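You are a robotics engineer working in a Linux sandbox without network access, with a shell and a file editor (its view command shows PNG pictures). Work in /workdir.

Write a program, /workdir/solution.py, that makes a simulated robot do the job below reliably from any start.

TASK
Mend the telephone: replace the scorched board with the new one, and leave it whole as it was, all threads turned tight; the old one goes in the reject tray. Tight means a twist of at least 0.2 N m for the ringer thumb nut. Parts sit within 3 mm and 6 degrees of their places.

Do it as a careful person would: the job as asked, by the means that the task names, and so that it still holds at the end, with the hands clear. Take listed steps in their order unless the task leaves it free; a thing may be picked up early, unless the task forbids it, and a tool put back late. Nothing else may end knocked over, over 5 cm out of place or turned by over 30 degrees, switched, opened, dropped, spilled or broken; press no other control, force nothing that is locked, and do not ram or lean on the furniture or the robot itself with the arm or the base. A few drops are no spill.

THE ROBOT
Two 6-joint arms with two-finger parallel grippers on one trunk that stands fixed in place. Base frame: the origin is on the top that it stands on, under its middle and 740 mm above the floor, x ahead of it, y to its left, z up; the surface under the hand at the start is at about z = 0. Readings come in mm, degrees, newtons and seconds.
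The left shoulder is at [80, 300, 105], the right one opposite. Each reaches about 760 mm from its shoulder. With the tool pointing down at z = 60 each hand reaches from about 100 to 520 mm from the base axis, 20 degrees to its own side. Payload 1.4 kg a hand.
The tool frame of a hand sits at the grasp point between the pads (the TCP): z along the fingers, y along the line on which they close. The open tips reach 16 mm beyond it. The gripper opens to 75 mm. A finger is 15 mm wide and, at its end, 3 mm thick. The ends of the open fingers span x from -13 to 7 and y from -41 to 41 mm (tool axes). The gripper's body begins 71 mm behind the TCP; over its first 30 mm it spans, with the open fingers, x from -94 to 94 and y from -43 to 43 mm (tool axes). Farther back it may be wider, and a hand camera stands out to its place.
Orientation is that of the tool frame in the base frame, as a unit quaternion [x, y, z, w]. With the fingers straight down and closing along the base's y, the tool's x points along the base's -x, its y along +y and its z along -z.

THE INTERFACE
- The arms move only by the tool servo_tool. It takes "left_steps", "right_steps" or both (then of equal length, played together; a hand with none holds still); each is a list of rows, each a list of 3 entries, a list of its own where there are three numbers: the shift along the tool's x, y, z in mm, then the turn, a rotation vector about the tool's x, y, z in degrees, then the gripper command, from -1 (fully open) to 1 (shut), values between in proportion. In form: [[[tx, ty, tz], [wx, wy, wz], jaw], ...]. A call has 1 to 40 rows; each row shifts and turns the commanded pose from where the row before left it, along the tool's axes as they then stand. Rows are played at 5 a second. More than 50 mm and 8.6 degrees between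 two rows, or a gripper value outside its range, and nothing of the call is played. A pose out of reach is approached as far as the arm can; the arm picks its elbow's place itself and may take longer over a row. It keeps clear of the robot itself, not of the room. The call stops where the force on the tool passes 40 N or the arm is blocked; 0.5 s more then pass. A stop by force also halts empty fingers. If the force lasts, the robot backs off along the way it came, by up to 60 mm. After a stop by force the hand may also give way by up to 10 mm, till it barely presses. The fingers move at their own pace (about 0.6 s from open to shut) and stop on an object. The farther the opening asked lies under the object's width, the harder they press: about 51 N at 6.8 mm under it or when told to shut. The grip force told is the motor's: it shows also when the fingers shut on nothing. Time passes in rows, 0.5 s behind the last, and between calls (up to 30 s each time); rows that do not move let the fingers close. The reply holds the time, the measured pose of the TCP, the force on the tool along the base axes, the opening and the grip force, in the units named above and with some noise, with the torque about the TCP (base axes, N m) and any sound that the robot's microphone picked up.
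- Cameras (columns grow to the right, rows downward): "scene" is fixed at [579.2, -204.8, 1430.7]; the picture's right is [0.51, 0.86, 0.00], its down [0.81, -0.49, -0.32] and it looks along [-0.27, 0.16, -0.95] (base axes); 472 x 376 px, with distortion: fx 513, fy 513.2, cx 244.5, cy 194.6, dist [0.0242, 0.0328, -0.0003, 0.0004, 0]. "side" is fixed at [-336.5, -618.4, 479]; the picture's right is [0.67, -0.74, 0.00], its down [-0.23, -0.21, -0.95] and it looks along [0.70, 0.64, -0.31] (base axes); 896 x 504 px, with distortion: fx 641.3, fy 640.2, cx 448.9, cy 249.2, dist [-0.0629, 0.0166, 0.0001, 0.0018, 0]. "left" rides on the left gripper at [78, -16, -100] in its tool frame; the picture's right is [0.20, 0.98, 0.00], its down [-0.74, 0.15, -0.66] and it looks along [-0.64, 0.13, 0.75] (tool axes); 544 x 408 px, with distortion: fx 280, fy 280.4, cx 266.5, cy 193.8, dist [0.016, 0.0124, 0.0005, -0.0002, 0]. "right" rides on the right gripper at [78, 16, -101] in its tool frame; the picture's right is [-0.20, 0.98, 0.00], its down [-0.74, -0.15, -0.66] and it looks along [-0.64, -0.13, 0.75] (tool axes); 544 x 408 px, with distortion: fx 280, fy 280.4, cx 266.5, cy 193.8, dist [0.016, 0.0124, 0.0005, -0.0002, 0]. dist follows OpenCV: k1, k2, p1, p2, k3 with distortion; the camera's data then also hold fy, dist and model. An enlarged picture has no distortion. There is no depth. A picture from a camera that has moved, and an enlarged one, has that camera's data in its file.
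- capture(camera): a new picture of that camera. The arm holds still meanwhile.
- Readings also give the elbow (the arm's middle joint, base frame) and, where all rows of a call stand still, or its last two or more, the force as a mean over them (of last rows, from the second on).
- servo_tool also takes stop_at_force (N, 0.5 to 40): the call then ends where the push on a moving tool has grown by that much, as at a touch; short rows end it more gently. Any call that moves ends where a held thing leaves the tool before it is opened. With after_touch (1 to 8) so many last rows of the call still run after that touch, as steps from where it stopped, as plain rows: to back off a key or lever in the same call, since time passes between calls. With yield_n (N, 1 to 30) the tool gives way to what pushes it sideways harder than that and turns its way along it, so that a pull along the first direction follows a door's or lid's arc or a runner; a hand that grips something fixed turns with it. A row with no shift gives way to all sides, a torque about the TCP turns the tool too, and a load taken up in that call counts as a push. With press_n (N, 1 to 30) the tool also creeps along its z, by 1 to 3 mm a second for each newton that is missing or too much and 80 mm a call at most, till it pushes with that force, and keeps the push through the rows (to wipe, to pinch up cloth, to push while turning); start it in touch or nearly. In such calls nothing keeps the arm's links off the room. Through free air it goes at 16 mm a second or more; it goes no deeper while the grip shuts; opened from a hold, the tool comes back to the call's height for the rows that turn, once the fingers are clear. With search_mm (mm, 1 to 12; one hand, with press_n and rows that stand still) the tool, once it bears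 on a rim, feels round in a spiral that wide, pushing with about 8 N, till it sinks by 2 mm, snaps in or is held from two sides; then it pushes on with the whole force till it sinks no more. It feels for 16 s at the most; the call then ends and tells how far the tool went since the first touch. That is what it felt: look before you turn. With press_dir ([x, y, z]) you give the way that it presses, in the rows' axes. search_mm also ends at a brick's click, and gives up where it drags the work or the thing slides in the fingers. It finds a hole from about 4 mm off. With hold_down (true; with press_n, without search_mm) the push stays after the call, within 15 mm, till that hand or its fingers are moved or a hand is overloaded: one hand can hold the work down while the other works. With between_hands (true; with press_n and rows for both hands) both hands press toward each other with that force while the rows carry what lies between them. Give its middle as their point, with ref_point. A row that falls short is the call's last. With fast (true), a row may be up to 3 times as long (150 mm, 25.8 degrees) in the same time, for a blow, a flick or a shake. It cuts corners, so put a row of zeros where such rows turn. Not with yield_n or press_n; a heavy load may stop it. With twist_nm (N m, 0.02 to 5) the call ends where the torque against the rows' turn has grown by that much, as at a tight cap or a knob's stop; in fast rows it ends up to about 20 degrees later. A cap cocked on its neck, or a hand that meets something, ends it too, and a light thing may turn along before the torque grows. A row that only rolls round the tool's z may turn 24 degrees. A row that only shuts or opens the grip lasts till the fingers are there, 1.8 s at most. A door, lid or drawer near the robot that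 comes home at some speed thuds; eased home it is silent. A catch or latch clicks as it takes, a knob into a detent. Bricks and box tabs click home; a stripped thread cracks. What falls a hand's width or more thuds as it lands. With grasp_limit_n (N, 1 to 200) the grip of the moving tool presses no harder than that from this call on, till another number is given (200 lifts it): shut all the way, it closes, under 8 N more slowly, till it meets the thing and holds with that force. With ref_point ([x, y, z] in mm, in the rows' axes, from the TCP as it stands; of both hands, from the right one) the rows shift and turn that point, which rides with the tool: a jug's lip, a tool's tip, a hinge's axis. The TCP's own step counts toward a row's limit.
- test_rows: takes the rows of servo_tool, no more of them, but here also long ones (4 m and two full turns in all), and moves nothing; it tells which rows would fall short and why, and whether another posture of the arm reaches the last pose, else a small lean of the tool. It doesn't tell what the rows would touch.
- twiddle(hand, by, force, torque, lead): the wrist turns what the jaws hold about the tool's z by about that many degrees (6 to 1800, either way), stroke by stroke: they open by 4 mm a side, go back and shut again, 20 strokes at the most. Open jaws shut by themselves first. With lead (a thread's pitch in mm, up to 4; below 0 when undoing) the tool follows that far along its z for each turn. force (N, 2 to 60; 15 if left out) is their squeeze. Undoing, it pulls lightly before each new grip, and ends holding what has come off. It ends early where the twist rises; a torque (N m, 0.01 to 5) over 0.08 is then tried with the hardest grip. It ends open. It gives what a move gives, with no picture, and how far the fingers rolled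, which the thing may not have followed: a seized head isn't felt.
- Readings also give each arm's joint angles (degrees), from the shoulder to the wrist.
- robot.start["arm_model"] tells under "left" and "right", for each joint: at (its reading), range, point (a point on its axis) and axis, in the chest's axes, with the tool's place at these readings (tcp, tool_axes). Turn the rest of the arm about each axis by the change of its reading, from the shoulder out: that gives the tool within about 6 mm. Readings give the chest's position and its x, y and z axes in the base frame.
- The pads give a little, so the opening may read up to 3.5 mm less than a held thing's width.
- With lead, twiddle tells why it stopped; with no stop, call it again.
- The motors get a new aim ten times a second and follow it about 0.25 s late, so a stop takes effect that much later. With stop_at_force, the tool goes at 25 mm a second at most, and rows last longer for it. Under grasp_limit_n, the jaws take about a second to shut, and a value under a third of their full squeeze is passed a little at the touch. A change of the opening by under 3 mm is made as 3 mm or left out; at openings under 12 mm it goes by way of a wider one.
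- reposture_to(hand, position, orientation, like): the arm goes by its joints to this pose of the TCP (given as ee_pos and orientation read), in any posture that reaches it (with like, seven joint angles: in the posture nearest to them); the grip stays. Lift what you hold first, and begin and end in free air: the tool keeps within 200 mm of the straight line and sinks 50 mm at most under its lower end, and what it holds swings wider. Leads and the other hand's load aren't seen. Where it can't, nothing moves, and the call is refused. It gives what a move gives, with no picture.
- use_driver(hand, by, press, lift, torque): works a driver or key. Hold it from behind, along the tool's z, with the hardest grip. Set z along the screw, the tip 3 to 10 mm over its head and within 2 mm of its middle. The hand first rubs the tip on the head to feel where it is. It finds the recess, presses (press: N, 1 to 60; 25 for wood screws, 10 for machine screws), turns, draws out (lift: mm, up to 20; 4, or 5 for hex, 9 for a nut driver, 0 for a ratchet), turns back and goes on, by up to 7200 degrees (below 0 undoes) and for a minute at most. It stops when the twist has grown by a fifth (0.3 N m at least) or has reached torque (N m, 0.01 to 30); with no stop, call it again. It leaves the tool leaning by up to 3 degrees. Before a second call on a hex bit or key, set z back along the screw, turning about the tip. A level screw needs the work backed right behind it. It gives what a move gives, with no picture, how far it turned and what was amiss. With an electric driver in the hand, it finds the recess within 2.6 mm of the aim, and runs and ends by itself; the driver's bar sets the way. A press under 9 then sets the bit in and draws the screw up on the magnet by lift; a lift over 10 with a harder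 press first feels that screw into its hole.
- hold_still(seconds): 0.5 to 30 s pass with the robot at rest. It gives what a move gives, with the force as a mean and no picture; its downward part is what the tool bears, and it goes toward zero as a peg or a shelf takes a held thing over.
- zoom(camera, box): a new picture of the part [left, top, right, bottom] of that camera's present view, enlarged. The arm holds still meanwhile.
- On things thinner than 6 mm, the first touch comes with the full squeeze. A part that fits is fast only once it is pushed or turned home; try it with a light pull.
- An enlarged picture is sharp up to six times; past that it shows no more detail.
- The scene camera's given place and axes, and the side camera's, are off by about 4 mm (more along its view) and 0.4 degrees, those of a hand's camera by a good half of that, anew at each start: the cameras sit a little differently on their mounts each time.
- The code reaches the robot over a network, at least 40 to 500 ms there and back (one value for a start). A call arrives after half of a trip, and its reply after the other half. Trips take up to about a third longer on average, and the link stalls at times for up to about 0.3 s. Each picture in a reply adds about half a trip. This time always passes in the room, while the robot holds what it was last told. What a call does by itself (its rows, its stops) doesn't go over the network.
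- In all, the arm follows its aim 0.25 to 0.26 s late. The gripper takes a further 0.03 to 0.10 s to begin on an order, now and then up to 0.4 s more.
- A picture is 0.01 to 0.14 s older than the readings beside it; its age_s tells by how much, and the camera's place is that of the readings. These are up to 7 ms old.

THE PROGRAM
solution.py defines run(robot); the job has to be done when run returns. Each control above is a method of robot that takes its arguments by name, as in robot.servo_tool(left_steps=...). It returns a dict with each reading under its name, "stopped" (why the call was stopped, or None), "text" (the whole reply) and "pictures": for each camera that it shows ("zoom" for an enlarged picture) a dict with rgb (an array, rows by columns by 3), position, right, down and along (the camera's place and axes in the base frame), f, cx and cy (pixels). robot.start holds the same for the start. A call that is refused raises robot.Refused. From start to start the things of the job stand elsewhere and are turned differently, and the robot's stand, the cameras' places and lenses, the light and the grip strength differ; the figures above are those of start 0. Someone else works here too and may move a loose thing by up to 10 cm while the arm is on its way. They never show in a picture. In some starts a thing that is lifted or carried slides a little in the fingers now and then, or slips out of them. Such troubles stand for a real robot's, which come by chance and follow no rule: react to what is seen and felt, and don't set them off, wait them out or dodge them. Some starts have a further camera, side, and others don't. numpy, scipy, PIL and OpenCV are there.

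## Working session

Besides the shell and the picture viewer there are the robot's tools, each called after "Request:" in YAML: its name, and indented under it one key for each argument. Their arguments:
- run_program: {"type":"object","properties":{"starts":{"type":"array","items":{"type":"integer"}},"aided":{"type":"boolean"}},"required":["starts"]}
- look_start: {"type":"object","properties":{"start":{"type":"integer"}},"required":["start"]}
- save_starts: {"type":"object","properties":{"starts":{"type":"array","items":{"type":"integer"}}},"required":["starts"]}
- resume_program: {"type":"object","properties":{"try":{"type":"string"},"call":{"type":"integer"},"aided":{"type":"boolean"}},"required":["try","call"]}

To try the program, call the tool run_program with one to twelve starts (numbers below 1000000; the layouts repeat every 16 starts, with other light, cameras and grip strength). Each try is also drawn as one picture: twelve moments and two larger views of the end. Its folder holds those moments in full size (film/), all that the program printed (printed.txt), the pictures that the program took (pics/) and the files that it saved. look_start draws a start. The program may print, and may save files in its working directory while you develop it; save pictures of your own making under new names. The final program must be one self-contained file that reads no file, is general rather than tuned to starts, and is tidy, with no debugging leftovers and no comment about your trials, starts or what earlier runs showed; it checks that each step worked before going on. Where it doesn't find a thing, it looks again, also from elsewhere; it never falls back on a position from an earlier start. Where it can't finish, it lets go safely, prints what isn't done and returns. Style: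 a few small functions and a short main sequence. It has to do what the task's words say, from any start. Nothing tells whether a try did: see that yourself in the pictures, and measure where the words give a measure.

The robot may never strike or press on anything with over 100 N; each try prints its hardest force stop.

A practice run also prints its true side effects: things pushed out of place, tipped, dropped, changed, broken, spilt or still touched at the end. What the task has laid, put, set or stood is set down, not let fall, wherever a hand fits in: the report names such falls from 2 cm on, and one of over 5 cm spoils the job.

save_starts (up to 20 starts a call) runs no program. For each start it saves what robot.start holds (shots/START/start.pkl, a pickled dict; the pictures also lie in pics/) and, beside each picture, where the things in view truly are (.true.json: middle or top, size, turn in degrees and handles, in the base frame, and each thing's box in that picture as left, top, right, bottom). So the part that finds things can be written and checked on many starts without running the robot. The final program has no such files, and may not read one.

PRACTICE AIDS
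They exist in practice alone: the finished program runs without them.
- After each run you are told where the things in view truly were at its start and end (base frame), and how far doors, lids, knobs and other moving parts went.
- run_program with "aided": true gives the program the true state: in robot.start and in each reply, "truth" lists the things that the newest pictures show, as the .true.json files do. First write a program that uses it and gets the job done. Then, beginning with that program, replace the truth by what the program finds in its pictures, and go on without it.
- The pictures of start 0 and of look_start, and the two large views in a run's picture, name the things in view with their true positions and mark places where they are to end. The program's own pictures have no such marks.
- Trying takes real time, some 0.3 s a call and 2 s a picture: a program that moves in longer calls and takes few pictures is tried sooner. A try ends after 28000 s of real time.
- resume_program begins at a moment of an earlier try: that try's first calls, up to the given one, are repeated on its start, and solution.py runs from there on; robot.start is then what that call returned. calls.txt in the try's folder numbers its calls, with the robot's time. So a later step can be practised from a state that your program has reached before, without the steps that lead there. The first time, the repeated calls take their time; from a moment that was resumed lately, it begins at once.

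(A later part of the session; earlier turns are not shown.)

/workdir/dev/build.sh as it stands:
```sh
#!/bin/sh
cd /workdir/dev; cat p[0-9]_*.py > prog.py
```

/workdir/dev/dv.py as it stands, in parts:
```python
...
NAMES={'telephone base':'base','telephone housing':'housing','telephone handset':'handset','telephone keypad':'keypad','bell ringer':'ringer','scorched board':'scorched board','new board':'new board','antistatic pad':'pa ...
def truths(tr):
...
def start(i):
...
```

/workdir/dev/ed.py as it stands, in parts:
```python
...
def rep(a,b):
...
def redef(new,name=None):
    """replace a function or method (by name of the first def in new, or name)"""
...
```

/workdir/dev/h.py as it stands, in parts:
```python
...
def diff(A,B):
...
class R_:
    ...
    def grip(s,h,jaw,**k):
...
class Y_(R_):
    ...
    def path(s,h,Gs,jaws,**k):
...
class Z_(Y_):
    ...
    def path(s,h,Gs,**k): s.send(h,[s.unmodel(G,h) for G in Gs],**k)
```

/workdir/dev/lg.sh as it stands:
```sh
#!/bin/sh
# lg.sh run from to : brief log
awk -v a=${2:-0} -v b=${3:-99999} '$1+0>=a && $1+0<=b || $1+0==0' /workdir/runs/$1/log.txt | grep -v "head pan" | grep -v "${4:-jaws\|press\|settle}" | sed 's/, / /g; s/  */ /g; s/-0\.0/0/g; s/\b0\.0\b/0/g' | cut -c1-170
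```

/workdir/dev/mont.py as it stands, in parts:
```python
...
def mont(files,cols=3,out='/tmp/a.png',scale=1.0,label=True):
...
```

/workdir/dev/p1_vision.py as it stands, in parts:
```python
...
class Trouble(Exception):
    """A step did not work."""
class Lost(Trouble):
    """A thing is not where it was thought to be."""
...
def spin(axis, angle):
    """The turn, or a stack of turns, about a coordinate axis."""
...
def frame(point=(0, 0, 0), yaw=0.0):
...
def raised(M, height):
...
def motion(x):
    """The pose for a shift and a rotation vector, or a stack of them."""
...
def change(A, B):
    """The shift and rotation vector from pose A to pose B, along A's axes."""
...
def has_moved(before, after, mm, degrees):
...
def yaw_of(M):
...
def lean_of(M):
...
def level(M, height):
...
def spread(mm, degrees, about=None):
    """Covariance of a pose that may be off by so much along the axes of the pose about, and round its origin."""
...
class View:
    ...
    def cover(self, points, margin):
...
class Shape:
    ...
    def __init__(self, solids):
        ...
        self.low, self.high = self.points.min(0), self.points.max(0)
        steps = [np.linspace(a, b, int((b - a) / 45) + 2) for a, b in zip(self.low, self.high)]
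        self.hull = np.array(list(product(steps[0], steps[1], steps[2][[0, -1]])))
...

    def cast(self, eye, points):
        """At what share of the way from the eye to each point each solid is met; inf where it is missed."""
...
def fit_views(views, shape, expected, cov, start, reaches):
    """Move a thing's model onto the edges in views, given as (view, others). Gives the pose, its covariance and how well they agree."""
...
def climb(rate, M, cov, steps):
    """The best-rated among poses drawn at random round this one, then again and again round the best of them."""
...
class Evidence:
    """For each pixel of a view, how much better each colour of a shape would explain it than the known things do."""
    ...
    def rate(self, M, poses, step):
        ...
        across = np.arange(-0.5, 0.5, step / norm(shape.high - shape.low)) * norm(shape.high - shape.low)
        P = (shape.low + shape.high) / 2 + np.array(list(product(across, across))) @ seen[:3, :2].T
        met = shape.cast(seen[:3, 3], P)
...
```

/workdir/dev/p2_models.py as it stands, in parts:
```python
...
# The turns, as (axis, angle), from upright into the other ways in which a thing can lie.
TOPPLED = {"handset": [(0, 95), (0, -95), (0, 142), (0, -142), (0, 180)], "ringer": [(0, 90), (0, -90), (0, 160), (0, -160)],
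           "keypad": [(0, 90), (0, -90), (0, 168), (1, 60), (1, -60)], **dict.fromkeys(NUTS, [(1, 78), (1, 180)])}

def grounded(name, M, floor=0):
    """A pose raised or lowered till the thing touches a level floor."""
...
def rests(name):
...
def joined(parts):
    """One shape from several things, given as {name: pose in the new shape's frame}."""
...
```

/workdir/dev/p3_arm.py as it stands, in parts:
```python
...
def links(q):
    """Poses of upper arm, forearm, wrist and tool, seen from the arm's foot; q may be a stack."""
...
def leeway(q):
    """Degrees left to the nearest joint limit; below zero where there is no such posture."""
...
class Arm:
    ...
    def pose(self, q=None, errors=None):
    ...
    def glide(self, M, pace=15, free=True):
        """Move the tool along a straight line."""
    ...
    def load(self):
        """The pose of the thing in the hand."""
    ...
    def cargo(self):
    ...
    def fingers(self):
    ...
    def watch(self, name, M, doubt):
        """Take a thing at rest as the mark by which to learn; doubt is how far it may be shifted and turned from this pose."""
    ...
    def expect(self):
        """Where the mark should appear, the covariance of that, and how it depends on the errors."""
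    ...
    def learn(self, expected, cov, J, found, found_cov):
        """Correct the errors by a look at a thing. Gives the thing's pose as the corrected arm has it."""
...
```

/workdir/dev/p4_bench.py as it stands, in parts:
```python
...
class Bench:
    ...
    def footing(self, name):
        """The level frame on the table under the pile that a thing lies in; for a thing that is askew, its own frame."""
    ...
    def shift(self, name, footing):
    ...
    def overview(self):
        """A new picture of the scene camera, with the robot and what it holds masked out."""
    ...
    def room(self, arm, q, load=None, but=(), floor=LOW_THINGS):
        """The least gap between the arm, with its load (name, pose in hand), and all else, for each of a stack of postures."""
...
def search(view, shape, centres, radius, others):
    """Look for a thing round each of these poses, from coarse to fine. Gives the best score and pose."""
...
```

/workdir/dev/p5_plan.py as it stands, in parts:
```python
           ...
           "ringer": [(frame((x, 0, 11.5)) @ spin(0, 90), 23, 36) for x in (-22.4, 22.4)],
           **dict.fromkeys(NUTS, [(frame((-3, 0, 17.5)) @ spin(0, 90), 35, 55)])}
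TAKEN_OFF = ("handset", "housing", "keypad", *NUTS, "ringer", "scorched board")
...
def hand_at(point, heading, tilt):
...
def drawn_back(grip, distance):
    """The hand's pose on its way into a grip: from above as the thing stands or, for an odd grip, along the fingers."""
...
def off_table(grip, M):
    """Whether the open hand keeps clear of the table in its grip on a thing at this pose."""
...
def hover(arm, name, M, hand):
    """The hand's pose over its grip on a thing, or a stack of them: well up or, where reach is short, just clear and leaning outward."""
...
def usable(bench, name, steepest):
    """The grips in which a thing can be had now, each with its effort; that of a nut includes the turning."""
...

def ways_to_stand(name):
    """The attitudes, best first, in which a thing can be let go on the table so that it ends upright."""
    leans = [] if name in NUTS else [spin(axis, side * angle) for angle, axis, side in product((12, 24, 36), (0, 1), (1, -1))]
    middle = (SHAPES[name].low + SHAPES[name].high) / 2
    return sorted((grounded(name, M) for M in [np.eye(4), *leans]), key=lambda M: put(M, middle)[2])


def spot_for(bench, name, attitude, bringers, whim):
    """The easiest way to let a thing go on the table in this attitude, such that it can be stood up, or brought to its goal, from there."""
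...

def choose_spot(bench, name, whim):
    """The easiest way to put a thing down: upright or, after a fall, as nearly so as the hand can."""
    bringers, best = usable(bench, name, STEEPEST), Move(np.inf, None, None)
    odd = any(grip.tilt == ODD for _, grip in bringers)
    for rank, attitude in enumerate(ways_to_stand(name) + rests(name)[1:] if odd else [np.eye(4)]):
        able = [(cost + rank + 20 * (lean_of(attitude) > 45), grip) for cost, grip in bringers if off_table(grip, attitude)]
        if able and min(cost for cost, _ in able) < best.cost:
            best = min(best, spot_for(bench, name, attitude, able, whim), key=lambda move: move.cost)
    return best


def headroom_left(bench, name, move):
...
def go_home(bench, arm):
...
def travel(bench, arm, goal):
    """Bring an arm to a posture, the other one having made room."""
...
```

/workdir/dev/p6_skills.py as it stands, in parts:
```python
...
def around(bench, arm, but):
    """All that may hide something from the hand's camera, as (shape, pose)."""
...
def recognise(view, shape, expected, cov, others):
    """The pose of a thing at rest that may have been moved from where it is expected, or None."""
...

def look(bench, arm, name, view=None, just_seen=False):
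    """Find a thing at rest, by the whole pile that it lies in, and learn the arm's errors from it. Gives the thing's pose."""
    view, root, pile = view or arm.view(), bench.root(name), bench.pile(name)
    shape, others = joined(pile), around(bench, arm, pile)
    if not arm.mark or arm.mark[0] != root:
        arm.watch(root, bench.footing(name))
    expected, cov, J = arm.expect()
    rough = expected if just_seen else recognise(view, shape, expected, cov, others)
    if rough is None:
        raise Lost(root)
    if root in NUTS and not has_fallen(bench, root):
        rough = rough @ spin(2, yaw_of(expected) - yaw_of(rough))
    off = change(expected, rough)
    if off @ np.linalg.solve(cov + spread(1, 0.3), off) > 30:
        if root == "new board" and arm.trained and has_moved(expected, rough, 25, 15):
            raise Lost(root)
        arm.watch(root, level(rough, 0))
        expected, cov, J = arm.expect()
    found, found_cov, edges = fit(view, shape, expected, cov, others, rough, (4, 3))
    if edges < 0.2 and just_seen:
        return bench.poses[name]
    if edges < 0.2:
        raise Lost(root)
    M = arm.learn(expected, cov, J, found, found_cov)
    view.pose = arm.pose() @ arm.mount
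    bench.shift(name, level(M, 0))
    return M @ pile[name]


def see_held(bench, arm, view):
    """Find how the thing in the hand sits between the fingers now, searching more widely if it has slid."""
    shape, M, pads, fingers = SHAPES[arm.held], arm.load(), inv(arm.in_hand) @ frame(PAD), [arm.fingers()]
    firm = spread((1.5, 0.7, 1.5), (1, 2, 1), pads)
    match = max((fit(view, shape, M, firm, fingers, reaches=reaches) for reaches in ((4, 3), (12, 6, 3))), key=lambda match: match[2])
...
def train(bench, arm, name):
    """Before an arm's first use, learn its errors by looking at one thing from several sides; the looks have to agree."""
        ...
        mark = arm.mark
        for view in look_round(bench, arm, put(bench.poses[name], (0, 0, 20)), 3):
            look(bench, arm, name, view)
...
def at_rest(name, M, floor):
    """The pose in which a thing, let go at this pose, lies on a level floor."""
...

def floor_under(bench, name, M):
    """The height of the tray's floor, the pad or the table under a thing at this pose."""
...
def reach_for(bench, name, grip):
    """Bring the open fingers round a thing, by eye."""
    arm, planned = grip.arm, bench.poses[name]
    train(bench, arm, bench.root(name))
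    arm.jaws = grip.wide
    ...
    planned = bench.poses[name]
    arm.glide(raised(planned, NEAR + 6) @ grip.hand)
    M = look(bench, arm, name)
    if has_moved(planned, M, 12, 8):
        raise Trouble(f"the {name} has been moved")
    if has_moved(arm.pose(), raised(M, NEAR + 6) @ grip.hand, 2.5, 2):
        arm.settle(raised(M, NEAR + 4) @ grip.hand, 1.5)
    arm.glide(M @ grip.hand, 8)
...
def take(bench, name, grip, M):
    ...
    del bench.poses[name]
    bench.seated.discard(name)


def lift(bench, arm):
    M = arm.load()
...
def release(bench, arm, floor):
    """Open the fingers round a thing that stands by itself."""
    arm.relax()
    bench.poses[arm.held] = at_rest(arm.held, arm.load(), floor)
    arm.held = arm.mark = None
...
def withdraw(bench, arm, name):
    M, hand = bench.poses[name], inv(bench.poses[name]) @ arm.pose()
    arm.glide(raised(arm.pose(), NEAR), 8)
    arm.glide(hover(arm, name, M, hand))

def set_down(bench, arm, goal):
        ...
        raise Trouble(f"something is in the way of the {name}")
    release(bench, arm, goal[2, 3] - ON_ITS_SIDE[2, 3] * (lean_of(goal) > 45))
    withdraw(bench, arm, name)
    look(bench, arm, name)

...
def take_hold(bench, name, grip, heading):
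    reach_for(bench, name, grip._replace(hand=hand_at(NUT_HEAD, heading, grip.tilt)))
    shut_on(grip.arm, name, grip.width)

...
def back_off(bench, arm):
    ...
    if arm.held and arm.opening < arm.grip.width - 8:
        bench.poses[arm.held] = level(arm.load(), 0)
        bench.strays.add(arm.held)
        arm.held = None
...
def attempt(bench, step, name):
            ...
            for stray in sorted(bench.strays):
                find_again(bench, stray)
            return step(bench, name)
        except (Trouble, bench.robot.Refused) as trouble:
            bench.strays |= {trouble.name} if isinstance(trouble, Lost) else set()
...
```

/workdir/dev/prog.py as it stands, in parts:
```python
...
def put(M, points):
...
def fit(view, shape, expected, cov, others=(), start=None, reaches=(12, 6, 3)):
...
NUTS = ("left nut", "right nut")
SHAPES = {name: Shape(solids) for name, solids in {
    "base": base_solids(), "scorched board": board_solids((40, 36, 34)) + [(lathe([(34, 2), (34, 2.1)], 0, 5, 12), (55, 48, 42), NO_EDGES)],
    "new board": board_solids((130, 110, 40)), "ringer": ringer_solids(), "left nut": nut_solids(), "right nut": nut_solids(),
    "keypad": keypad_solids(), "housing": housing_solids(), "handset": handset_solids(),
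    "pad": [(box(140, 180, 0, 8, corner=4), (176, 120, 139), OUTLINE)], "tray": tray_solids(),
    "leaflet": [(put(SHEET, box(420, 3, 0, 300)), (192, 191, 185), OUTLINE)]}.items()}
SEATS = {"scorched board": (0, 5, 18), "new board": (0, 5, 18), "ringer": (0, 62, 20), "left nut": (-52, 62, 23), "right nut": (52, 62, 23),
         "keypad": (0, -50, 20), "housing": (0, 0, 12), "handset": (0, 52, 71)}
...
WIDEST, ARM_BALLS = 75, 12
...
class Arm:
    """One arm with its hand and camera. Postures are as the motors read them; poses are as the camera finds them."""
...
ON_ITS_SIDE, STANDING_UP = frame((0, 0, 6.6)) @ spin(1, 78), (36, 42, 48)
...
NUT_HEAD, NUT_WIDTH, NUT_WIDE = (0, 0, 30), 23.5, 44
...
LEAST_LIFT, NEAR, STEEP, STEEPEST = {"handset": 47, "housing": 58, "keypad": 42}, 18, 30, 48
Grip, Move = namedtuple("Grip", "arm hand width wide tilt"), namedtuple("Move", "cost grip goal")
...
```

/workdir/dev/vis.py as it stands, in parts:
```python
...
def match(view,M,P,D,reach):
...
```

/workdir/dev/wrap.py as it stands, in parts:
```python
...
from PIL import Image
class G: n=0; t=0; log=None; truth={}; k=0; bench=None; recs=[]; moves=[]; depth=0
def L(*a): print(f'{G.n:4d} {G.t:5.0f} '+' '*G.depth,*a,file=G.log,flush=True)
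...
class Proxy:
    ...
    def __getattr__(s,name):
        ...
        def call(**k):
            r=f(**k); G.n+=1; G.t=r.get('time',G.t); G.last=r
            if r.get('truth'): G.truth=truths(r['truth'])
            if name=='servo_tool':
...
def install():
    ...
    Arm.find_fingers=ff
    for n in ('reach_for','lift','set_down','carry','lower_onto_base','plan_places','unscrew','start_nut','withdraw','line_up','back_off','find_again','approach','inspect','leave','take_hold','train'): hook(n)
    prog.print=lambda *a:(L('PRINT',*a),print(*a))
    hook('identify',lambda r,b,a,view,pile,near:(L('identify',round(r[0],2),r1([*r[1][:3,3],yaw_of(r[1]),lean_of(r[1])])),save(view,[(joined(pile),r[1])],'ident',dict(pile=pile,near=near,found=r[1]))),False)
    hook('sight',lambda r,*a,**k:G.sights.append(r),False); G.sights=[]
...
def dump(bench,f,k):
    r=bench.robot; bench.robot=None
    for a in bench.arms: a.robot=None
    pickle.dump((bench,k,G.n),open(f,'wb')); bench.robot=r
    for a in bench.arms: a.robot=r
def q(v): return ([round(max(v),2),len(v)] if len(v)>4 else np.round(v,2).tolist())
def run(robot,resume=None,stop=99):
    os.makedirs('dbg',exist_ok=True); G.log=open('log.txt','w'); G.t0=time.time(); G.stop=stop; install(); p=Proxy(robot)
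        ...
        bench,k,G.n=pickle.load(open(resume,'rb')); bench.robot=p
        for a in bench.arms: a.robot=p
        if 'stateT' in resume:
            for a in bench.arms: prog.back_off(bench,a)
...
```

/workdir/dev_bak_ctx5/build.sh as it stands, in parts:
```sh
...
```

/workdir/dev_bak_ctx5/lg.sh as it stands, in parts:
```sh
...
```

```bash
cd /workdir/dev; cat > e7.py <<'E'
from ed import *
redef('''
def viewpoints(bench, arm, name, near, far):
    """Postures, well clear of everything, in which the hand's camera has a thing in view beyond the fingers."""
    point = put(bench.poses[name], SHAPES[name].middle)
    q = bench.chance.uniform((-40, -35, 40, 30, -25, -100), (40, 50, 140, 84, 25, 100), (40000, 6))
    q[:, 0] += np.degrees(np.arctan2(*(point - arm.foot[:3, 3])[1::-1]))
    hands = arm.pose(q)
    x, y, depth = put(inv(hands @ arm.mount), point).T
    q = q[(abs(x) < 0.45 * depth) & (abs(y + 0.32 * depth) < 0.2 * depth) & (depth > near) & (depth < far) & (hands[:, 2, 2] < -0.75) & (leeway(q) > 3)]
    q = q[:400][bench.room(arm, q[:400], arm.cargo()) > 40]
    eyes = (arm.pose(q) @ arm.mount)[:, :3, 3]
    hidden = np.any([shape.cast(put(inv(M), point), put(inv(M), eyes)).min(1) < 1 for shape, M in bench.shapes((*bench.pile(name), "tray", "pad"))], 0)
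    return q if hidden.all() else q[~hidden]
''')
rep('''        steps = [np.linspace''','''        self.middle = (self.low + self.high) / 2
        steps = [np.linspace''')
rep("P = (shape.low + shape.high) / 2 + np.array(list(product(across, across)))","P = shape.middle + np.array(list(product(across, across)))")
rep('''    middle = (SHAPES[name].low + SHAPES[name].high) / 2
    return sorted((grounded(name, M) for M in [np.eye(4), *leans]), key=lambda M: put(M, middle)[2])''','''    return sorted((grounded(name, M) for M in [np.eye(4), *leans]), key=lambda M: put(M, SHAPES[name].middle)[2])''')
redef('''
def look(bench, arm, name, view=None, just_seen=False):
    """Find a thing at rest, by the whole pile that it lies in, and learn the arm's errors from it. Gives the thing's pose."""
    view, root, pile = view or arm.view(), bench.root(name), bench.pile(name)
    shape, others = joined(pile), around(bench, arm, pile)
    doubt = (5, 5, 5, 3, 3, 3) if root in bench.askew else (10, 10, 0, 0, 0, 4)
    if not arm.mark or arm.mark[0] != root:
        arm.watch(root, bench.footing(name), doubt)
    expected, cov, J = arm.expect()
    if root in bench.askew:
        rough = max((fit(view, shape, expected, cov, others, reaches=(reach, 6, 3)) for reach in (4, 10, 16)), key=lambda match: match[2])[0]
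    else:
        rough = expected if just_seen else recognise(view, shape, expected, cov, others)
    if rough is None:
        raise Lost(root)
    if root in NUTS and root not in bench.askew:
        rough = rough @ spin(2, yaw_of(expected) - yaw_of(rough))
    off = change(expected, rough)
    if off @ np.linalg.solve(cov + spread(1, 0.3), off) > 30:
        if root in bench.askew or root == "new board" and arm.trained and has_moved(expected, rough, 25, 15):
            raise Lost(root)
        arm.watch(root, level(rough, 0), doubt)
        expected, cov, J = arm.expect()
    found, found_cov, edges = fit(view, shape, expected, cov, others, rough, (4, 3))
    if edges < 0.2 and just_seen:
        return bench.poses[name]
    if edges < 0.2:
        raise Lost(root)
    M = arm.learn(expected, cov, J, found, found_cov)
    view.pose = arm.pose() @ arm.mount
    bench.shift(name, M)
    return M @ pile[name]
''')
redef('''
def look_round(bench, arm, name, count, near=200, far=330):
    """Take the hand to several places, each unlike the others, from which its camera sees a thing; pause at each."""
    postures, been = viewpoints(bench, arm, name, near, far), []
    for _ in range(min(count, len(postures))):
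        novelty = np.min([norm(postures - q, axis=1) for q in been], axis=0, initial=80) if been else 0
        travel(bench, arm, postures[(novelty - norm(postures - arm.q, axis=1) / 10).argmax()])
        been.append(arm.q)
        yield arm.view()
''')
rep("look_round(bench, arm, put(bench.poses[name], (0, 0, 20)), 3)","look_round(bench, arm, name, 3)")
redef('','lying'); redef('','at_rest')
redef('''
def come_down(bench, name, M):
    """Suppose a thing at this pose to have dropped straight down, onto whatever is there."""
    tops = [N[2, 3] + shape.high[2] for shape, N in bench.shapes([name, "leaflet"]) if (abs(put(inv(N), M[:3, 3])) < shape.high)[:2].all()]
    bench.poses[name] = level(M, min(max(tops, default=0), max(M[2, 3], 0)))


def gather(bench, arm, name, shape):
    """Evidence of a stray from three sides. The things round it may have been knocked, so they are looked at again."""
    if not arm.held:
        arm.jaws = WIDEST
    for view in look_round(bench, arm, name, 3, 220, 360):
        for other in {bench.root(n) for n, M in bench.poses.items() if norm((M - bench.poses[name])[:2, 3]) < 250} - {name, "leaflet", *bench.askew}:
            pile = bench.pile(other)
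            M, _, edges = fit(view, joined(pile), bench.footing(other), spread((4, 4, 1), (0.5, 0.5, 2)), around(bench, arm, (*pile, name)))
            if edges > 0.3:
                bench.shift(other, M)
        yield Evidence(view, shape, bench.shapes(bench.pile(name)) + around(bench, arm, bench.poses))
''','floor_under')
redef('''
def identify(bench, shape, ways, evidence, near):
    """Search several views for a shape that lies round a point, more or less in one of these ways. Gives how sure the match is, and its pose."""
    def rate(M, poses, step):
        return sum(one.rate(M, poses, step * size / 60) for one in evidence)

    def judged(M):
        M, _, edges = fit_views([(one.view, one.known) for one in evidence], shape, M, loose, M, (10, 6, 4, 3))
        colour = rate(M, M[None], 3)[0] / size ** 2 / len(evidence)
        return (colour + 0.1) * edges, M, colour, edges

    size, found = min(np.prod(shape.high - shape.low) ** (1 / 3), 90), []
    across, loose = np.arange(-150, 150, size / 5), spread(size / 8, 12, frame(shape.middle))
    shifts = np.stack(np.meshgrid(across, across, np.arange(0, 110, size / 4)), -1).reshape(-1, 3)
    shifts = frame(shifts[norm(shifts[:, :2], axis=1) < 150])
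    for way, yaw in product(ways, range(0, 360, 20)):
        M = spin(2, yaw) @ way
        M = frame((near - put(M, shape.middle)) * (1, 1, 0)) @ M
        score = rate(M, shifts @ M, 9)
        found.append((score.max(), shifts[score.argmax()] @ M))
    matches = [judged(climb(rate, M, loose, (7, 6, 5, 5, 4, 4, 3, 3))) for _, M in sorted(found, key=lambda match: -match[0])[:12]]
    for draw in bench.chance.multivariate_normal(np.zeros(6), loose, 30):
        matches.append(judged(max(matches, key=lambda match: match[0])[1] @ motion(draw * (0.5, 0.5, 0.5, 1, 1, 1))))
    return max(matches, key=lambda match: match[0])
''')
redef('''
def guess_from_above(bench, name, pile, centre, radius):
    """Put a stray where the scene camera shows something most like it."""
    for arm in bench.arms:
        go_home(bench, arm)
    view = bench.overview()
    for shape, M in bench.shapes((*pile, "tray", "pad")):
        view.cover(put(M, shape.points), 0)
    shapes = [joined({n: way @ M for n, M in pile.items()}) for way in rests(name)[:2]]
    M = max((search(view, shape, [centre], radius, []) for shape in shapes), key=lambda match: match[0])[1]
    bench.askew.discard(name)
    bench.shift(name, M)


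def find_again(bench, name):
    """Search for a thing that has been moved or has fallen: with a hand's camera, round where it was or where the scene camera has it."""
    pile, last, evidence = bench.pile(name) if name == "base" else {name: np.eye(4)}, level(bench.poses[name], 0), []
    shape = joined(pile)
    for radius in (0, 0, 250, 0, 600, 0):
        arm = min(bench.arms, key=lambda arm: norm((arm.foot - bench.poses[name])[:2, 3]) + 250 * (not arm.trained) + 400 * bool(arm.held))
        if radius or not arm.trained:
            guess_from_above(bench, name, pile, last, radius or 150)
        if not arm.trained:
            return
        evidence = evidence[-3 * (not radius):] * (not radius) + list(gather(bench, arm, name, shape))
        if evidence:
            _, M, colour, edges = identify(bench, shape, rests(name), evidence, bench.poses[name][:3, 3])
            if name in NUTS:
                M = M @ spin(2, np.degrees(np.arctan2(-M[2, 1], -M[2, 0])))
            if name in SEATS:
                bench.askew.add(name)
            bench.shift(name, M)
            if edges > 0.27 and colour > 0.15:
                return
    raise Trouble(f"the {name} can't be found")
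''','find_again')
rep('''                find_again(bench, stray)
''','''                find_again(bench, stray)
                bench.strays.remove(stray)
''')
rep("train(bench, arm, bench.root(name))","train(bench, arm, \"base\" if name in bench.askew else bench.root(name))")
rep('''    arm.glide(raised(planned, NEAR + 6) @ grip.hand)
''','''    arm.glide(planned @ drawn_back(grip, NEAR + 6))
''')
rep('''    if has_moved(arm.pose(), raised(M, NEAR + 6) @ grip.hand, 2.5, 2):
        arm.settle(raised(M, NEAR + 4) @ grip.hand, 1.5)''','''    if has_moved(arm.pose(), M @ drawn_back(grip, NEAR + 6), 2.5, 2):
        arm.settle(M @ drawn_back(grip, NEAR + 4), 1.5)''')
rep('''    bench.seated.discard(name)

''','''    bench.seated.discard(name)
    bench.askew.discard(name)

''')
rep("bench.poses[arm.held] = at_rest(arm.held, arm.load(), floor)","bench.poses[arm.held] = level(arm.load(), floor)")
rep('''    arm.glide(raised(arm.pose(), NEAR), 8)
    arm.glide(hover(arm, name, M, hand))''','''    arm.glide(M @ drawn_back(arm.grip._replace(hand=hand), NEAR + 6 * (arm.grip.tilt == ODD)), 8)
    arm.glide(hover(arm, name, M, hand))''')
rep('''    release(bench, arm, goal[2, 3] - ON_ITS_SIDE[2, 3] * (lean_of(goal) > 45))
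    withdraw(bench, arm, name)
    look(bench, arm, name)''','''    release(bench, arm, goal[2, 3] if lean_of(goal) < 1 else 0)
    withdraw(bench, arm, name)
    if lean_of(goal) < 1:
        look(bench, arm, name)
    else:
        find_again(bench, name)''')
rep('''        bench.poses[arm.held] = level(arm.load(), 0)
''','''        come_down(bench, arm.held, arm.load())
''')
rep('''    reach_for(bench, name, grip._replace(hand=hand_at(NUT_HEAD, heading, grip.tilt)))
''','''    grip.arm.grip = grip
    reach_for(bench, name, grip._replace(hand=hand_at(NUT_HEAD, heading, grip.tilt)))
''')
E
python e7.py; sh build.sh; python - <<'E'
import re
s=open('/workdir/dev/wrap.py').read()
a=s.index("    hook('identify'"); b=s.index("\n",a)
s=s[:a]+'''    def ident(r,b,shape,ways,ev,near):
        M=r[1]; n=min(SHAPES,key=lambda n:norm(SHAPES[n].high-shape.high)+norm(SHAPES[n].low-shape.low)+0.01*abs(len(SHAPES[n].points)-len(shape.points)))
        T=[t for t in G.raw if NAMES.get(t['name'])==('nut' if 'nut' in n else n) and 'centre' in t]; c=put(M,shape.middle)
        T=min(T,key=lambda t:norm(t['centre']-c)) if T else None
        L('identify',n,len(ev),'colour',round(r[2],2),'edges',round(r[3],2),r1([*c,yaw_of(M),lean_of(M)]),T and ('T',r1(c-T['centre']),T['yaw'],T['tilt']))
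        mont([draw(e.view,[(shape,M)]+e.known[-1:],1,False) for e in ev],3,out=f'dbg/v{G.n:04d}_ident.jpg')
        pickle.dump((n,near,M,[(cv2.imencode('.png',e.view.rgb)[1],np.packbits(e.view.clear),e.view.pose,e.view.f,e.view.centre,e.known) for e in ev]),open(f'dbg/v{G.n:04d}_ident.pkl','wb'))
    hook('identify',ident,False)
    hook('choose_spot',lambda r,b,n,w:r.grip and r.grip.tilt==ODD and L('spot',n,round(r.cost,1),r.grip.arm.side,'width',r.grip.width,'goal',r1([*r.goal[:2,3],lean_of(r.goal)]),'leans',r1([180-lean_of(M@r.grip.hand) for M in (b.poses.get(n,r.goal),r.goal)])),False)'''+s[b:]
s=s.replace("if r.get('truth'): G.truth=truths(r['truth'])","if r.get('truth'): G.truth=truths(r['truth']); G.raw=r['truth']").replace("class G: n=0;","class G: raw=[]; drops={}; n=0;")
s=s.replace("        for a in bench.arms: a.robot=p\n","""        for a in bench.arms:
            a.robot=p
            if len(a.errors)==21: a.errors=np.r_[a.errors[:18],np.zeros(6)]; a.doubt=np.pad(a.doubt[:18,:18],(0,6)); a.mark=None
        bench.__dict__.setdefault('askew',set())
""")
s=s.replace("def run(robot,resume=None,stop=99):","def run(robot,resume=None,stop=99,drops=None):\n    if drops: import lab; lab.install(drops,robot)")
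open('/workdir/dev/wrap.py','w').write(s)
E
cat > t51.py <<'E'
from dv import *
import tp
def case(run,st,name,M):
    b=pickle.load(open(f'../runs/{run}/stateT{st}.pkl','rb'))[0]; b.askew={name}; b.poses[name]=M
    for a in b.arms: a.held=None
    t=time.time(); u=usable(b,name,48); print(name,'usable',len(u),'std',len(usable(b,name,30)),{w:sum(g.width==w and g.tilt==ODD for c,g in u) for w in {g.width for c,g in u}},round(time.time()-t,1))
    t=time.time(); m=choose_spot(b,name,0)
    print('  ',round(m.cost,1),m.grip and (m.grip.arm.side,m.grip.width,m.grip.tilt,m.goal[:2,3].round(),round(lean_of(m.goal)),[round(180-lean_of(N@m.grip.hand)) for N in (M,m.goal)]),round(time.time()-t,1))
for r in rests('handset'): case('037_start22',907,'handset',frame((330,100,0),-16)@r)
for r in rests('ringer'): case('037_start22',907,'ringer',frame((330,100,0),-16)@r)
for r in rests('keypad'): case('037_start22',907,'keypad',frame((330,100,0),-16)@r)
for r in rests('left nut'): case('037_start22',907,'left nut',frame((330,100,0),-16)@r)
E
python t51.py
```

```text
handset usable 26 std 11 {34.4: 15} 0.5
   7.0 ('left', 34.4, 0, array([184.,  15.]), 0, [0, 0]) 11.4
handset usable 49 std 0 {56: 30, 21.5: 19} 0.5
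   16.0 ('right', 56, 99, array([  87., -562.]), 24, [32, 39]) 4.3
handset usable 30 std 0 {56: 22, 21.5: 8} 0.5
   16.2 ('left', 56, 99, array([184.,  57.]), 24, [32, 39]) 4.8
handset usable 33 std 0 {56: 33} 0.5
   39.8 ('right', 56, 99, array([  95., -512.]), 95, [25, 22]) 6.4
handset usable 35 std 0 {56: 35} 0.5
   39.7 ('left', 56, 99, array([173., 145.]), 95, [25, 22]) 6.4
handset usable 50 std 0 {56: 35, 34.4: 15} 0.6
   43.8 ('right', 56, 99, array([  95., -512.]), 95, [45, 40]) 9.7
ringer usable 60 std 28 {41: 32} 0.9
   4.0 ('left', 41, 0, array([188., -22.]), 0, [0, 0]) 12.8
ringer usable 35 std 0 {23: 35} 0.4
   14.8 ('left', 23, 99, array([176.,  48.]), 36, [0, 54]) 2.2
ringer usable 23 std 0 {23: 23} 0.4
   16.9 ('left', 23, 99, array([293., 125.]), 36, [0, 54]) 1.9
ringer usable 0 std 0 {} 0.1
   inf None 0.1
ringer usable 0 std 0 {} 0.1
   inf None 0.1
keypad usable 41 std 21 {55.2: 20} 0.5
   3.9 ('left', 55.2, 0, array([210.,  35.]), 0, [0, 0]) 7.6
keypad usable 10 std 0 {55.2: 10} 0.1
   11.6 ('right', 55.2, 99, array([ 112., -531.]), 12, [36, 42]) 2.4
keypad usable 14 std 0 {55.2: 14} 0.2
   12.0 ('left', 55.2, 99, array([240.,  75.]), 12, [36, 42]) 3.8
keypad usable 0 std 0 {} 0.1
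   inf None 0.0
keypad usable 0 std 0 {} 0.3
   inf None 0.2
keypad usable 11 std 4 {55.2: 7} 0.3
   10.1 ('left', 55.2, -12, array([224.,  50.]), 0, [61, 12]) 3.3
left nut usable 88 std 37 {23.5: 51} 1.1
   3.9 ('left', 23.5, 0, array([181., -30.]), 0, [0, 0]) 5.6
left nut usable 23 std 0 {35: 7, 23.5: 16} 0.3
   25.9 ('left', 23.5, 99, array([186., 153.]), 78, [3, 3]) 1.2
left nut usable 0 std 0 {} 0.1
   inf None 0.1
```

```bash
cd /workdir/dev; cat > e8.py <<'E'
from ed import *
rep('''"ringer": [(0, 90), (0, -90), (0, 160), (0, -160)],
           "keypad": [(0, 90), (0, -90), (0, 168), (1, 60), (1, -60)], **''','''"ringer": [(0, 95), (0, -95), (0, 180)],
           "keypad": [(0, 90), (0, -90), (0, 168)], **''')
rep('''           **dict.fromkeys(NUTS, [(frame((-3, 0, 17.5)) @ spin(0, 90), 35, 55)])}''','''           "keypad": [(frame((0, y, 16), 90), 55.2, 72) for y in (-22, 24)],
           **dict.fromkeys(NUTS, [(frame((-3, 0, 17.5)) @ spin(0, 90), 35, 55), (frame((0, 0, 14)), 13.4, 34)])}''')
redef('''
def ways_to_stand(name):
    """The attitudes in which a thing can be let go on the table so that it ends upright: level, or leaning too little to topple."""
    shape = SHAPES[name]
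    limits = [0, 0] if name in NUTS else np.degrees(np.arctan2(shape.high[1::-1], shape.middle[2])) - 12
    return [np.eye(4)] + [grounded(name, spin(axis, side * angle)) for axis in (0, 1) for angle in np.arange(12, limits[axis], 12) for side in (1, -1)]
''')
redef('''
def choose_spot(bench, name, whim):
    """The easiest way to put a thing down: upright or, after a fall, as nearly so as the hand can, with the least way left to tip."""
    bringers, best, middle = usable(bench, name, STEEPEST), Move(np.inf, None, None), SHAPES[name].middle
    ways = [((put(M, middle) - middle)[2] / 2, M) for M in ways_to_stand(name)] + [(lean_of(M) / 4, M) for M in rests(name)[1:]]
    for drawback, attitude in sorted(ways, key=lambda way: way[0]) if any(grip.tilt == ODD for _, grip in bringers) else ways[:1]:
        able = [(cost + drawback, grip) for cost, grip in bringers if off_table(grip, attitude)]
        if able and min(cost for cost, _ in able) + 4 < best.cost:
            best = min(best, spot_for(bench, name, attitude, able, whim), key=lambda move: move.cost)
    return best
''')
E
python e8.py; sh build.sh; python t51.py; cat > lab.py <<'E'
"""dev only: let go of the load on purpose, to practise the recovery"""
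from dv import *
import wrap
from wrap import G,L
def install(drops,robot):
    seed=int(abs(robot.start['left_ee_pos'][0])*10+abs(robot.start['right_ee_pos'][1])*1000); rng=np.random.default_rng(seed+drops.get('seed',0))
    steps=drops['steps']; plan={k:drops.get('d') or rng.uniform(20,220) for k in steps if rng.random()<drops.get('p',1)}
    play0=Arm.play; st={'went':0}
    def play(arm,postures,free,**k):
        step=getattr(G,'step',None)
        if not arm.held: st['went']=0
        elif step in plan and len(postures)>3:
            P=links(np.vstack([arm.goal,postures]))[-1][:,:3,3]; went=st['went']+np.cumsum(norm(np.diff(P,axis=0),axis=1)); st['went']=went[-1]
            if went[-1]>plan[step]:
                i=int(np.argmax(went>plan.pop(step))); play0(arm,postures[:i+1],False); M=arm.load()
                if drops.get('roll'): arm.glide(arm.pose()@motion((0,0,0,*drops['roll'])))
                arm.jaws=min(75,arm.opening+14); play0(arm,[arm.goal]*2,False); arm.jaws=0; play0(arm,[arm.goal],False)
                L('LAB DROP',arm.held,'after',round(went[i]),'at',M[:3,3].round()); return 'the held thing left the tool'
        return play0(arm,postures,free,**k)
    Arm.play=play
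E
cat > res.sh <<'E'
#!/bin/sh
# [DROPS="dict(steps=..)"] res.sh run step stop
R="'/workdir/runs/$1/state$2.pkl',"
cat > /workdir/solution.py <<F
import sys; sys.path.insert(0,'/workdir/dev')
import wrap
def run(robot): wrap.run(robot, ${1:+"$R"} stop=${3:-99}, drops=${DROPS:-None})
F
cd /workdir/dev; sh build.sh
[ -n "$1" ] && grep "STEP $2 " /workdir/runs/$1/log.txt
true
E
sh res.sh 037_start27 T133 4
```

```text
handset usable 26 std 11 {34.4: 15} 0.5
   7.0 ('left', 34.4, 0, array([184.,  15.]), 0, [0, 0]) 2.3
handset usable 49 std 0 {56: 30, 21.5: 19} 0.5
   17.7 ('right', 56, 99, array([  87., -562.]), 24, [32, 39]) 3.1
handset usable 30 std 0 {56: 22, 21.5: 8} 0.5
   16.9 ('left', 56, 99, array([184.,  57.]), 24, [32, 39]) 2.3
handset usable 33 std 0 {56: 33} 0.5
   30.5 ('right', 56, 99, array([  95., -512.]), 95, [25, 22]) 3.1
handset usable 35 std 0 {56: 35} 0.5
   29.5 ('left', 56, 99, array([173., 145.]), 95, [25, 22]) 3.6
handset usable 50 std 0 {56: 35, 34.4: 15} 0.6
   33.6 ('left', 56, 99, array([219., 102.]), 95, [45, 40]) 5.6
ringer usable 60 std 28 {41: 32} 0.8
   4.0 ('left', 41, 0, array([188., -22.]), 0, [0, 0]) 4.2
ringer usable 39 std 0 {23: 39} 0.4
   15.2 ('left', 23, 99, array([176.,  48.]), 36, [5, 54]) 5.4
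ringer usable 16 std 0 {23: 16} 0.3
   16.0 ('left', 23, 99, array([244., 119.]), 48, [5, 42]) 4.3
ringer usable 31 std 0 {41: 31} 0.4
   inf None 1.7
keypad usable 76 std 21 {55.2: 55} 1.0
   3.9 ('left', 55.2, 0, array([210.,  35.]), 0, [0, 0]) 4.1
keypad usable 40 std 0 {55.2: 40} 0.6
   14.1 ('right', 55.2, 99, array([ 112., -531.]), 12, [36, 42]) 2.8
keypad usable 45 std 0 {55.2: 45} 0.6
   12.3 ('left', 55.2, 99, array([339.,  87.]), 0, [45, 45]) 2.1
keypad usable 13 std 0 {55.2: 13} 0.3
   32.9 ('right', 55.2, 99, array([ 140., -527.]), 90, [24, 54]) 4.8
left nut usable 103 std 37 {13.4: 15, 23.5: 51} 1.3
   3.9 ('left', 23.5, 0, array([181., -30.]), 0, [0, 0]) 6.3
left nut usable 38 std 0 {35: 7, 13.4: 15, 23.5: 16} 0.4
   24.4 ('left', 23.5, 99, array([186., 153.]), 78, [3, 3]) 1.9
left nut usable 15 std 0 {13.4: 15} 0.2
   inf None 0.8
```

Request:
resume_program:
  try: "037_start27"
  call: 133
  aided: true

```text
start 27: the program ran to its end; ended at 368 s after 55 calls; force stops 0; side effects: none; picture: runs/038_start27/film.png
truly, at the start (base frame, mm): telephone base middle [312.0, 204.0, 16.0], turned -76.0 degrees; new board middle [422.0, 503.0, 20.0], turned -93.0 degrees; telephone keypad middle [264.0, 192.0, 41.0], turned -76.0 degrees; telephone handset middle [363.0, 217.0, 95.0], turned -76.0 degrees; telephone housing middle [312.0, 204.0, 62.0], turned -76.0 degrees; scorched board middle [317.0, 205.0, 30.0], turned -76.0 degrees; reject tray top [345.0, -250.0, 4.0], turned -90.0 degrees; reject tray middle [345.0, -250.0, 16.0], turned -90.0 degrees; leaflet middle [592.0, 164.0, 133.0], turned -85.0 degrees; antistatic pad middle [421.0, 503.0, 4.0], turned -96.0 degrees; closure cover middle [365.0, -505.0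, 22.0], turned 0.0 degrees; cover thumb nut middle [359.0, -640.0, 8.0], turned 90.0 degrees; cover thumb nut middle [297.0, -640.0, 8.0], turned 90.0 degrees
truly, at the end (base frame, mm): telephone base middle [312.0, 204.0, 16.0], turned -76.0 degrees; new board middle [422.0, 503.0, 20.0], turned -93.0 degrees; bell ringer middle [373.0, 219.0, 31.0], turned -76.0 degrees; telephone keypad middle [116.0, 114.0, 21.0], turned -136.0 degrees; telephone handset middle [422.0, -18.0, 24.0], turned -63.0 degrees; ringer thumb nut middle [386.0, 169.0, 40.0], turned -76.0 degrees; telephone housing middle [230.0, 446.0, 50.0], turned 14.0 degrees; scorched board middle [317.0, 205.0, 30.0], turned -76.0 degrees; reject tray top [345.0, -250.0, 4.0], turned -90.0 degrees; reject tray middle [345.0, -250.0, 16.0], turned -90.0 degrees; closure cover middle [365.0, -505.0, 22.0], turned 0.0 degrees; cover thumb nut middle [297.0, -640.0, 8.0], turned 90.0 degrees; cover thumb nut middle [359.0, -640.0, 8.0], turned 90.0 degrees; cover thumb nut middle [421.0, -640.0, 8.0], turned 90.0 degrees
keypad: the left arm was stopped: stopped in row 6 (left hand): the held thing left the tool; the commanded pose is now the measured one
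```

```bash
cd /workdir; sh dev/lg.sh 038_start27 | cut -c1-150; ls runs/038_start27/dbg/*ident.jpg
```

```text
 133 0 back_off
 136 254 back_off
 137 255 ==== STEP 3 put_aside keypad real 4 cpu 0
 137 255 find_again keypad
 143 266 identify keypad 3 colour 0.82 edges 0.47 [283.8 198.6 51.2 -73.8 12.6] ('T' [5.8 -2.4 1.2] -74.0 13)
 143 266 plan_places keypad
 143 266 reach_for keypad left tilt6
 143 266 train base
 144 288 sights 94 [91.6 171.4] 168
 145 288 look keypad [0.57] [] moved [-1.4 -1.4 -1.9 -0.4 -0.3 -0.3] arm [-0.4 -0.4 -0.1] T[1.8 -1.4 10.3 0.1] 13
 147 290 look keypad [0.57] [] moved [-0.3 0.4 0.1 0 0 0] arm [0.1 -0.1 0] T[1.5 -1.0 10.3 0.2] 13
 149 292 look keypad [0.59] [] moved [-0.2 0.3 0 0.2 0.1 0.1] arm [0.1 -0.1 0] T[1.3 -0.8 10.2 0.2] 13
 152 296 look keypad [0.61] [] moved [0 -0.6 -0.2 0.5 0.2 0] arm [-0.1 0 0] T[2.2 -1.7 10.2 0.2] 13
 152 296 lift
 155 301 held keypad [0.59 0.59] slid [-0.2 0 0.1 -0.1 -0.5 -0.1] o 55.5 T[1.5 -1.0 10.4 0.3] 13
 155 301 carry
 156 303 ! stopped in row 6 (left hand): the held thing left the tool; the commanded pose is now the measured one []
 156 303 PRINT keypad: the left arm was stopped: stopped in row 6 (left hand): the held thing left the tool; the commanded pose is now the measured on
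 156 303 back_off
 159 307 back_off
 160 309 find_again keypad
 166 319 identify keypad 3 colour 0.74 edges 0.55 [304.0 294.3 39.4 -77.5 19.7] ('T' [6.0 -2.7 -0.6] -77.0 19)
 166 319 plan_places keypad
 166 319 reach_for keypad left tilt-6
 166 319 train base
 167 338 sights 97 [41.8 169.9] 148
 168 338 look keypad [0.67] [] moved [-0.9 -2.0 1.1 0 0.2 0.4] arm [-0.4 -0.2 0] T[9.7 3.2 20.4 0] 19
 170 340 look keypad [0.67] [] moved [-0.4 0.1 -0.1 0 0.3 0] arm [0.1 -0.1 0] T[9.4 3.3 20.2 -0.1] 19
 172 343 look keypad [0.69] [] moved [-0.2 -0.1 0.1 0 0.2 0.1] arm [0 -0.1 0] T[9.2 3.2 20.2 0] 19
 176 347 look keypad [0.68] [] moved [-0.1 -0.3 -0.2 0.2 0.3 0] arm [-0.1 0 0] T[10.1 2.6 19.9 0.1] 18
 176 347 lift
 179 352 held keypad [0.68 0.68] slid [-0.1 0 0.1 0 -0.2 0] o 55.5 T[9.2 3.2 20.4 0.3] 18
 179 352 carry
 180 356 set_down
 181 356 held keypad [0.69 0.69] slid [-0.3 0.1 0.3 -0.3 -0.6 -0.2] o 55.5 T[-1.7 4.7 2.2 -0.4] 1
 183 361 touch_down 0.8
 185 363 withdraw keypad
 188 368 look keypad [0.69] [9.8 9.8] moved [-0.6 -0.2 0.1 0 0 0.2] arm [0 0 0.2] T[-3.4 6.2 0.1 -0.2] 0
 188 368 ==== STEP 4 put_aside left nut real 131 cpu 35
 188 368 STOPPED
 188 368 real 131 cpu 35 MB 181
runs/038_start27/dbg/v0143_ident.jpg
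runs/038_start27/dbg/v0166_ident.jpg
```

```bash
cd /workdir; sh dev/res.sh 037_start16 T358 7
```

```text
(no output)
```

Request:
resume_program:
  try: "037_start16"
  call: 358
  aided: true

```text
start 16: the program ran to its end; ended at 895 s after 47 calls; force stops 0; side effects: tel ringer is still touched; picture: runs/039_start16/film.png
truly, at the start (base frame, mm): telephone base middle [270.0, 72.0, 16.0], turned -91.0 degrees; new board middle [262.0, 423.0, 20.0], turned -88.0 degrees; telephone keypad middle [220.0, 73.0, 41.0], turned -91.0 degrees; telephone handset middle [322.0, 71.0, 95.0], turned -91.0 degrees; telephone housing middle [270.0, 72.0, 62.0], turned -91.0 degrees; reject tray top [345.0, -250.0, 4.0], turned -90.0 degrees; reject tray middle [345.0, -250.0, 16.0], turned -90.0 degrees; leaflet middle [576.0, 180.0, 133.0], turned -87.0 degrees; antistatic pad middle [262.0, 422.0, 4.0], turned -91.0 degrees; closure cover middle [365.0, -505.0, 22.0], turned 0.0 degrees; cover thumb nut middle [421.0, -640.0, 8.0], turned 90.0 degrees; cover thumb nut middle [359.0, -640.0, 8.0], turned 90.0 degrees; tray thumb nut middle [485.0, -640.0, 8.0], turned 90.0 degrees; cover thumb nut middle [297.0, -640.0, 8.0], turned 90.0 degrees; cover thumb nut middle [235.0, -640.0, 8.0], turned 90.0 degrees
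truly, at the end (base frame, mm): telephone base middle [269.0, 71.0, 16.0], turned -91.0 degrees; new board middle [262.0, 423.0, 20.0], turned -88.0 degrees; bell ringer middle [328.0, 73.0, 100.0], turned -91.0 degrees; telephone keypad middle [138.0, -118.0, 21.0], turned -37.0 degrees; telephone handset middle [492.0, 502.0, 24.0], turned -6.0 degrees; ringer thumb nut middle [272.0, -76.0, 18.0], turned -78.0 degrees; ringer thumb nut middle [375.0, -64.0, 18.0], turned -113.0 degrees; telephone housing middle [339.0, 259.0, 50.0], turned -84.0 degrees; scorched board middle [275.0, 71.0, 30.0], turned -91.0 degrees; reject tray top [345.0, -250.0, 4.0], turned -90.0 degrees; leaflet middle [576.0, 180.0, 133.0], turned -87.0 degrees; reject tray middle [345.0, -250.0, 16.0], turned -90.0 degrees; closure cover middle [365.0, -505.0, 22.0], turned 0.0 degrees; antistatic pad middle [262.0, 422.0, 4.0], turned -91.0 degrees; cover thumb nut middle [235.0, -640.0, 8.0], turned 90.0 degrees; cover thumb nut middle [297.0, -640.0, 8.0], turned 90.0 degrees
ringer: there is no room on the table
ringer: there is no room on the table
ringer: there is no room on the table
ringer: there is no room on the table
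ringer: there is no room on the table
ringer: there is no room on the table
gave up on the ringer; not done: put aside (ringer), reject (scorched board), put back (new board), put back (ringer), screw on (left nut), screw on (right nut), put back (keypad), snap on (housing), put back (handset)
ringer: there is no room on the table
ringer: there is no room on the table
ringer: there is no room on the table
ringer: there is no room on the table
ringer: there is no room on the table
ringer: there is no room on the table
the left hand isn't clear: gave up on the ringer
```

```bash
cd /workdir; sh dev/lg.sh 039_start16 0 9999 "jaws\|press\|settle\|sights\|back_off" | cut -c1-150; sh dev/res.sh 037_start22 T907
```

```text
 362 794 ==== STEP 6 put_aside ringer real 4 cpu 1
 362 794 find_again ringer
 368 806 identify ringer 3 colour 0.83 edges 0.5 [342.1 73.1 31.3 -90.4 3.5] ('T' [11.1 2.1 -0.7] -90.0 0)
 368 806 plan_places ringer
 368 806 reach_for ringer left tilt6
 368 806 train base
 370 821 look ringer [0.5] [] moved [1.1 -0.8 -0.4 -1.1 -0.7 -0.3] arm [0.2 0.1 0] T[-1.0 9.6 -0.5 -0.7] 0
 372 823 look ringer [0.52] [] moved [-0.1 -0.3 -0.1 -0.3 -0.1 0] arm [0 0 0] T[-1.1 9.3 -0.6 -0.7] 0
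 374 825 look ringer [0.48] [] moved [0.4 0.2 0.2 -0.3 -0.1 0.1] arm [0.1 0 0] T[-0.7 9.5 -0.4 -0.7] 0
 378 830 look ringer [0.5] [] moved [-2.2 -0.3 2.1 4.3 1.4 -0.2] arm [-0.3 0 0.1] T[-1.9 9.4 1.7 -0.9] 0
 378 830 lift
 382 836 held ringer [0.4 0.41] slid [0.9 0.1 -0.9 -0.1 -0.3 0.5] o 41.4 T[-1.3 8.4 0.6 -0.6] 0
 382 836 plan_places ringer
 382 836 PRINT ringer: there is no room on the table
 385 843 plan_places ringer
 385 843 PRINT ringer: there is no room on the table
 387 848 plan_places ringer
 387 848 PRINT ringer: there is no room on the table
 389 853 plan_places ringer
 389 853 PRINT ringer: there is no room on the table
 391 858 plan_places ringer
 391 858 PRINT ringer: there is no room on the table
 393 863 plan_places ringer
 393 863 PRINT ringer: there is no room on the table
 393 863 PRINT gave up on the ringer; not done: put aside (ringer) reject (scorched board) put back (new board) put back (ringer) screw on (left nut) 
 393 863 leave
 393 863 plan_places ringer
 393 863 PRINT ringer: there is no room on the table
 395 870 plan_places ringer
 395 870 PRINT ringer: there is no room on the table
 397 875 plan_places ringer
 397 875 PRINT ringer: there is no room on the table
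 399 880 plan_places ringer
 399 880 PRINT ringer: there is no room on the table
 401 885 plan_places ringer
 401 885 PRINT ringer: there is no room on the table
 403 890 plan_places ringer
 403 890 PRINT ringer: there is no room on the table
 403 890 PRINT the left hand isn't clear: gave up on the ringer
 405 895 DONE
 405 895 real 132 cpu 39 MB 156
```

Request:
resume_program:
  try: "037_start22"
  call: 907
  aided: true

```text
start 22: the program ran to its end; ended at 2197 s after 243 calls; force stops 0; side effects: none; picture: runs/040_start22/film.png
truly, at the start (base frame, mm): telephone base middle [315.0, -154.0, 16.0], turned -40.0 degrees; new board middle [254.0, 299.0, 20.0], turned -87.0 degrees; telephone keypad middle [282.0, -192.0, 41.0], turned -40.0 degrees; telephone handset middle [348.0, -114.0, 95.0], turned -40.0 degrees; telephone housing middle [315.0, -154.0, 62.0], turned -40.0 degrees; reject tray top [345.0, -450.0, 4.0], turned -90.0 degrees; antistatic pad middle [254.0, 299.0, 4.0], turned -90.0 degrees; reject tray middle [345.0, -450.0, 16.0], turned -90.0 degrees; leaflet middle [618.0, -45.0, 133.0], turned -86.0 degrees; closure cover middle [365.0, -705.0, 22.0], turned 0.0 degrees
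truly, at the end (base frame, mm): telephone base middle [313.0, -155.0, 16.0], turned -40.0 degrees; new board middle [315.0, -151.0, 30.0], turned -40.0 degrees; telephone keypad middle [282.0, -193.0, 41.0], turned -40.0 degrees; telephone handset middle [344.0, -113.0, 95.0], turned 141.0 degrees; telephone housing middle [313.0, -155.0, 62.0], turned -40.0 degrees; scorched board middle [346.0, -452.0, 16.0], turned -90.0 degrees; reject tray top [345.0, -450.0, 4.0], turned -90.0 degrees; antistatic pad middle [253.0, 299.0, 4.0], turned -90.0 degrees; reject tray middle [345.0, -450.0, 16.0], turned -90.0 degrees
handset: the handset is out of reach
```

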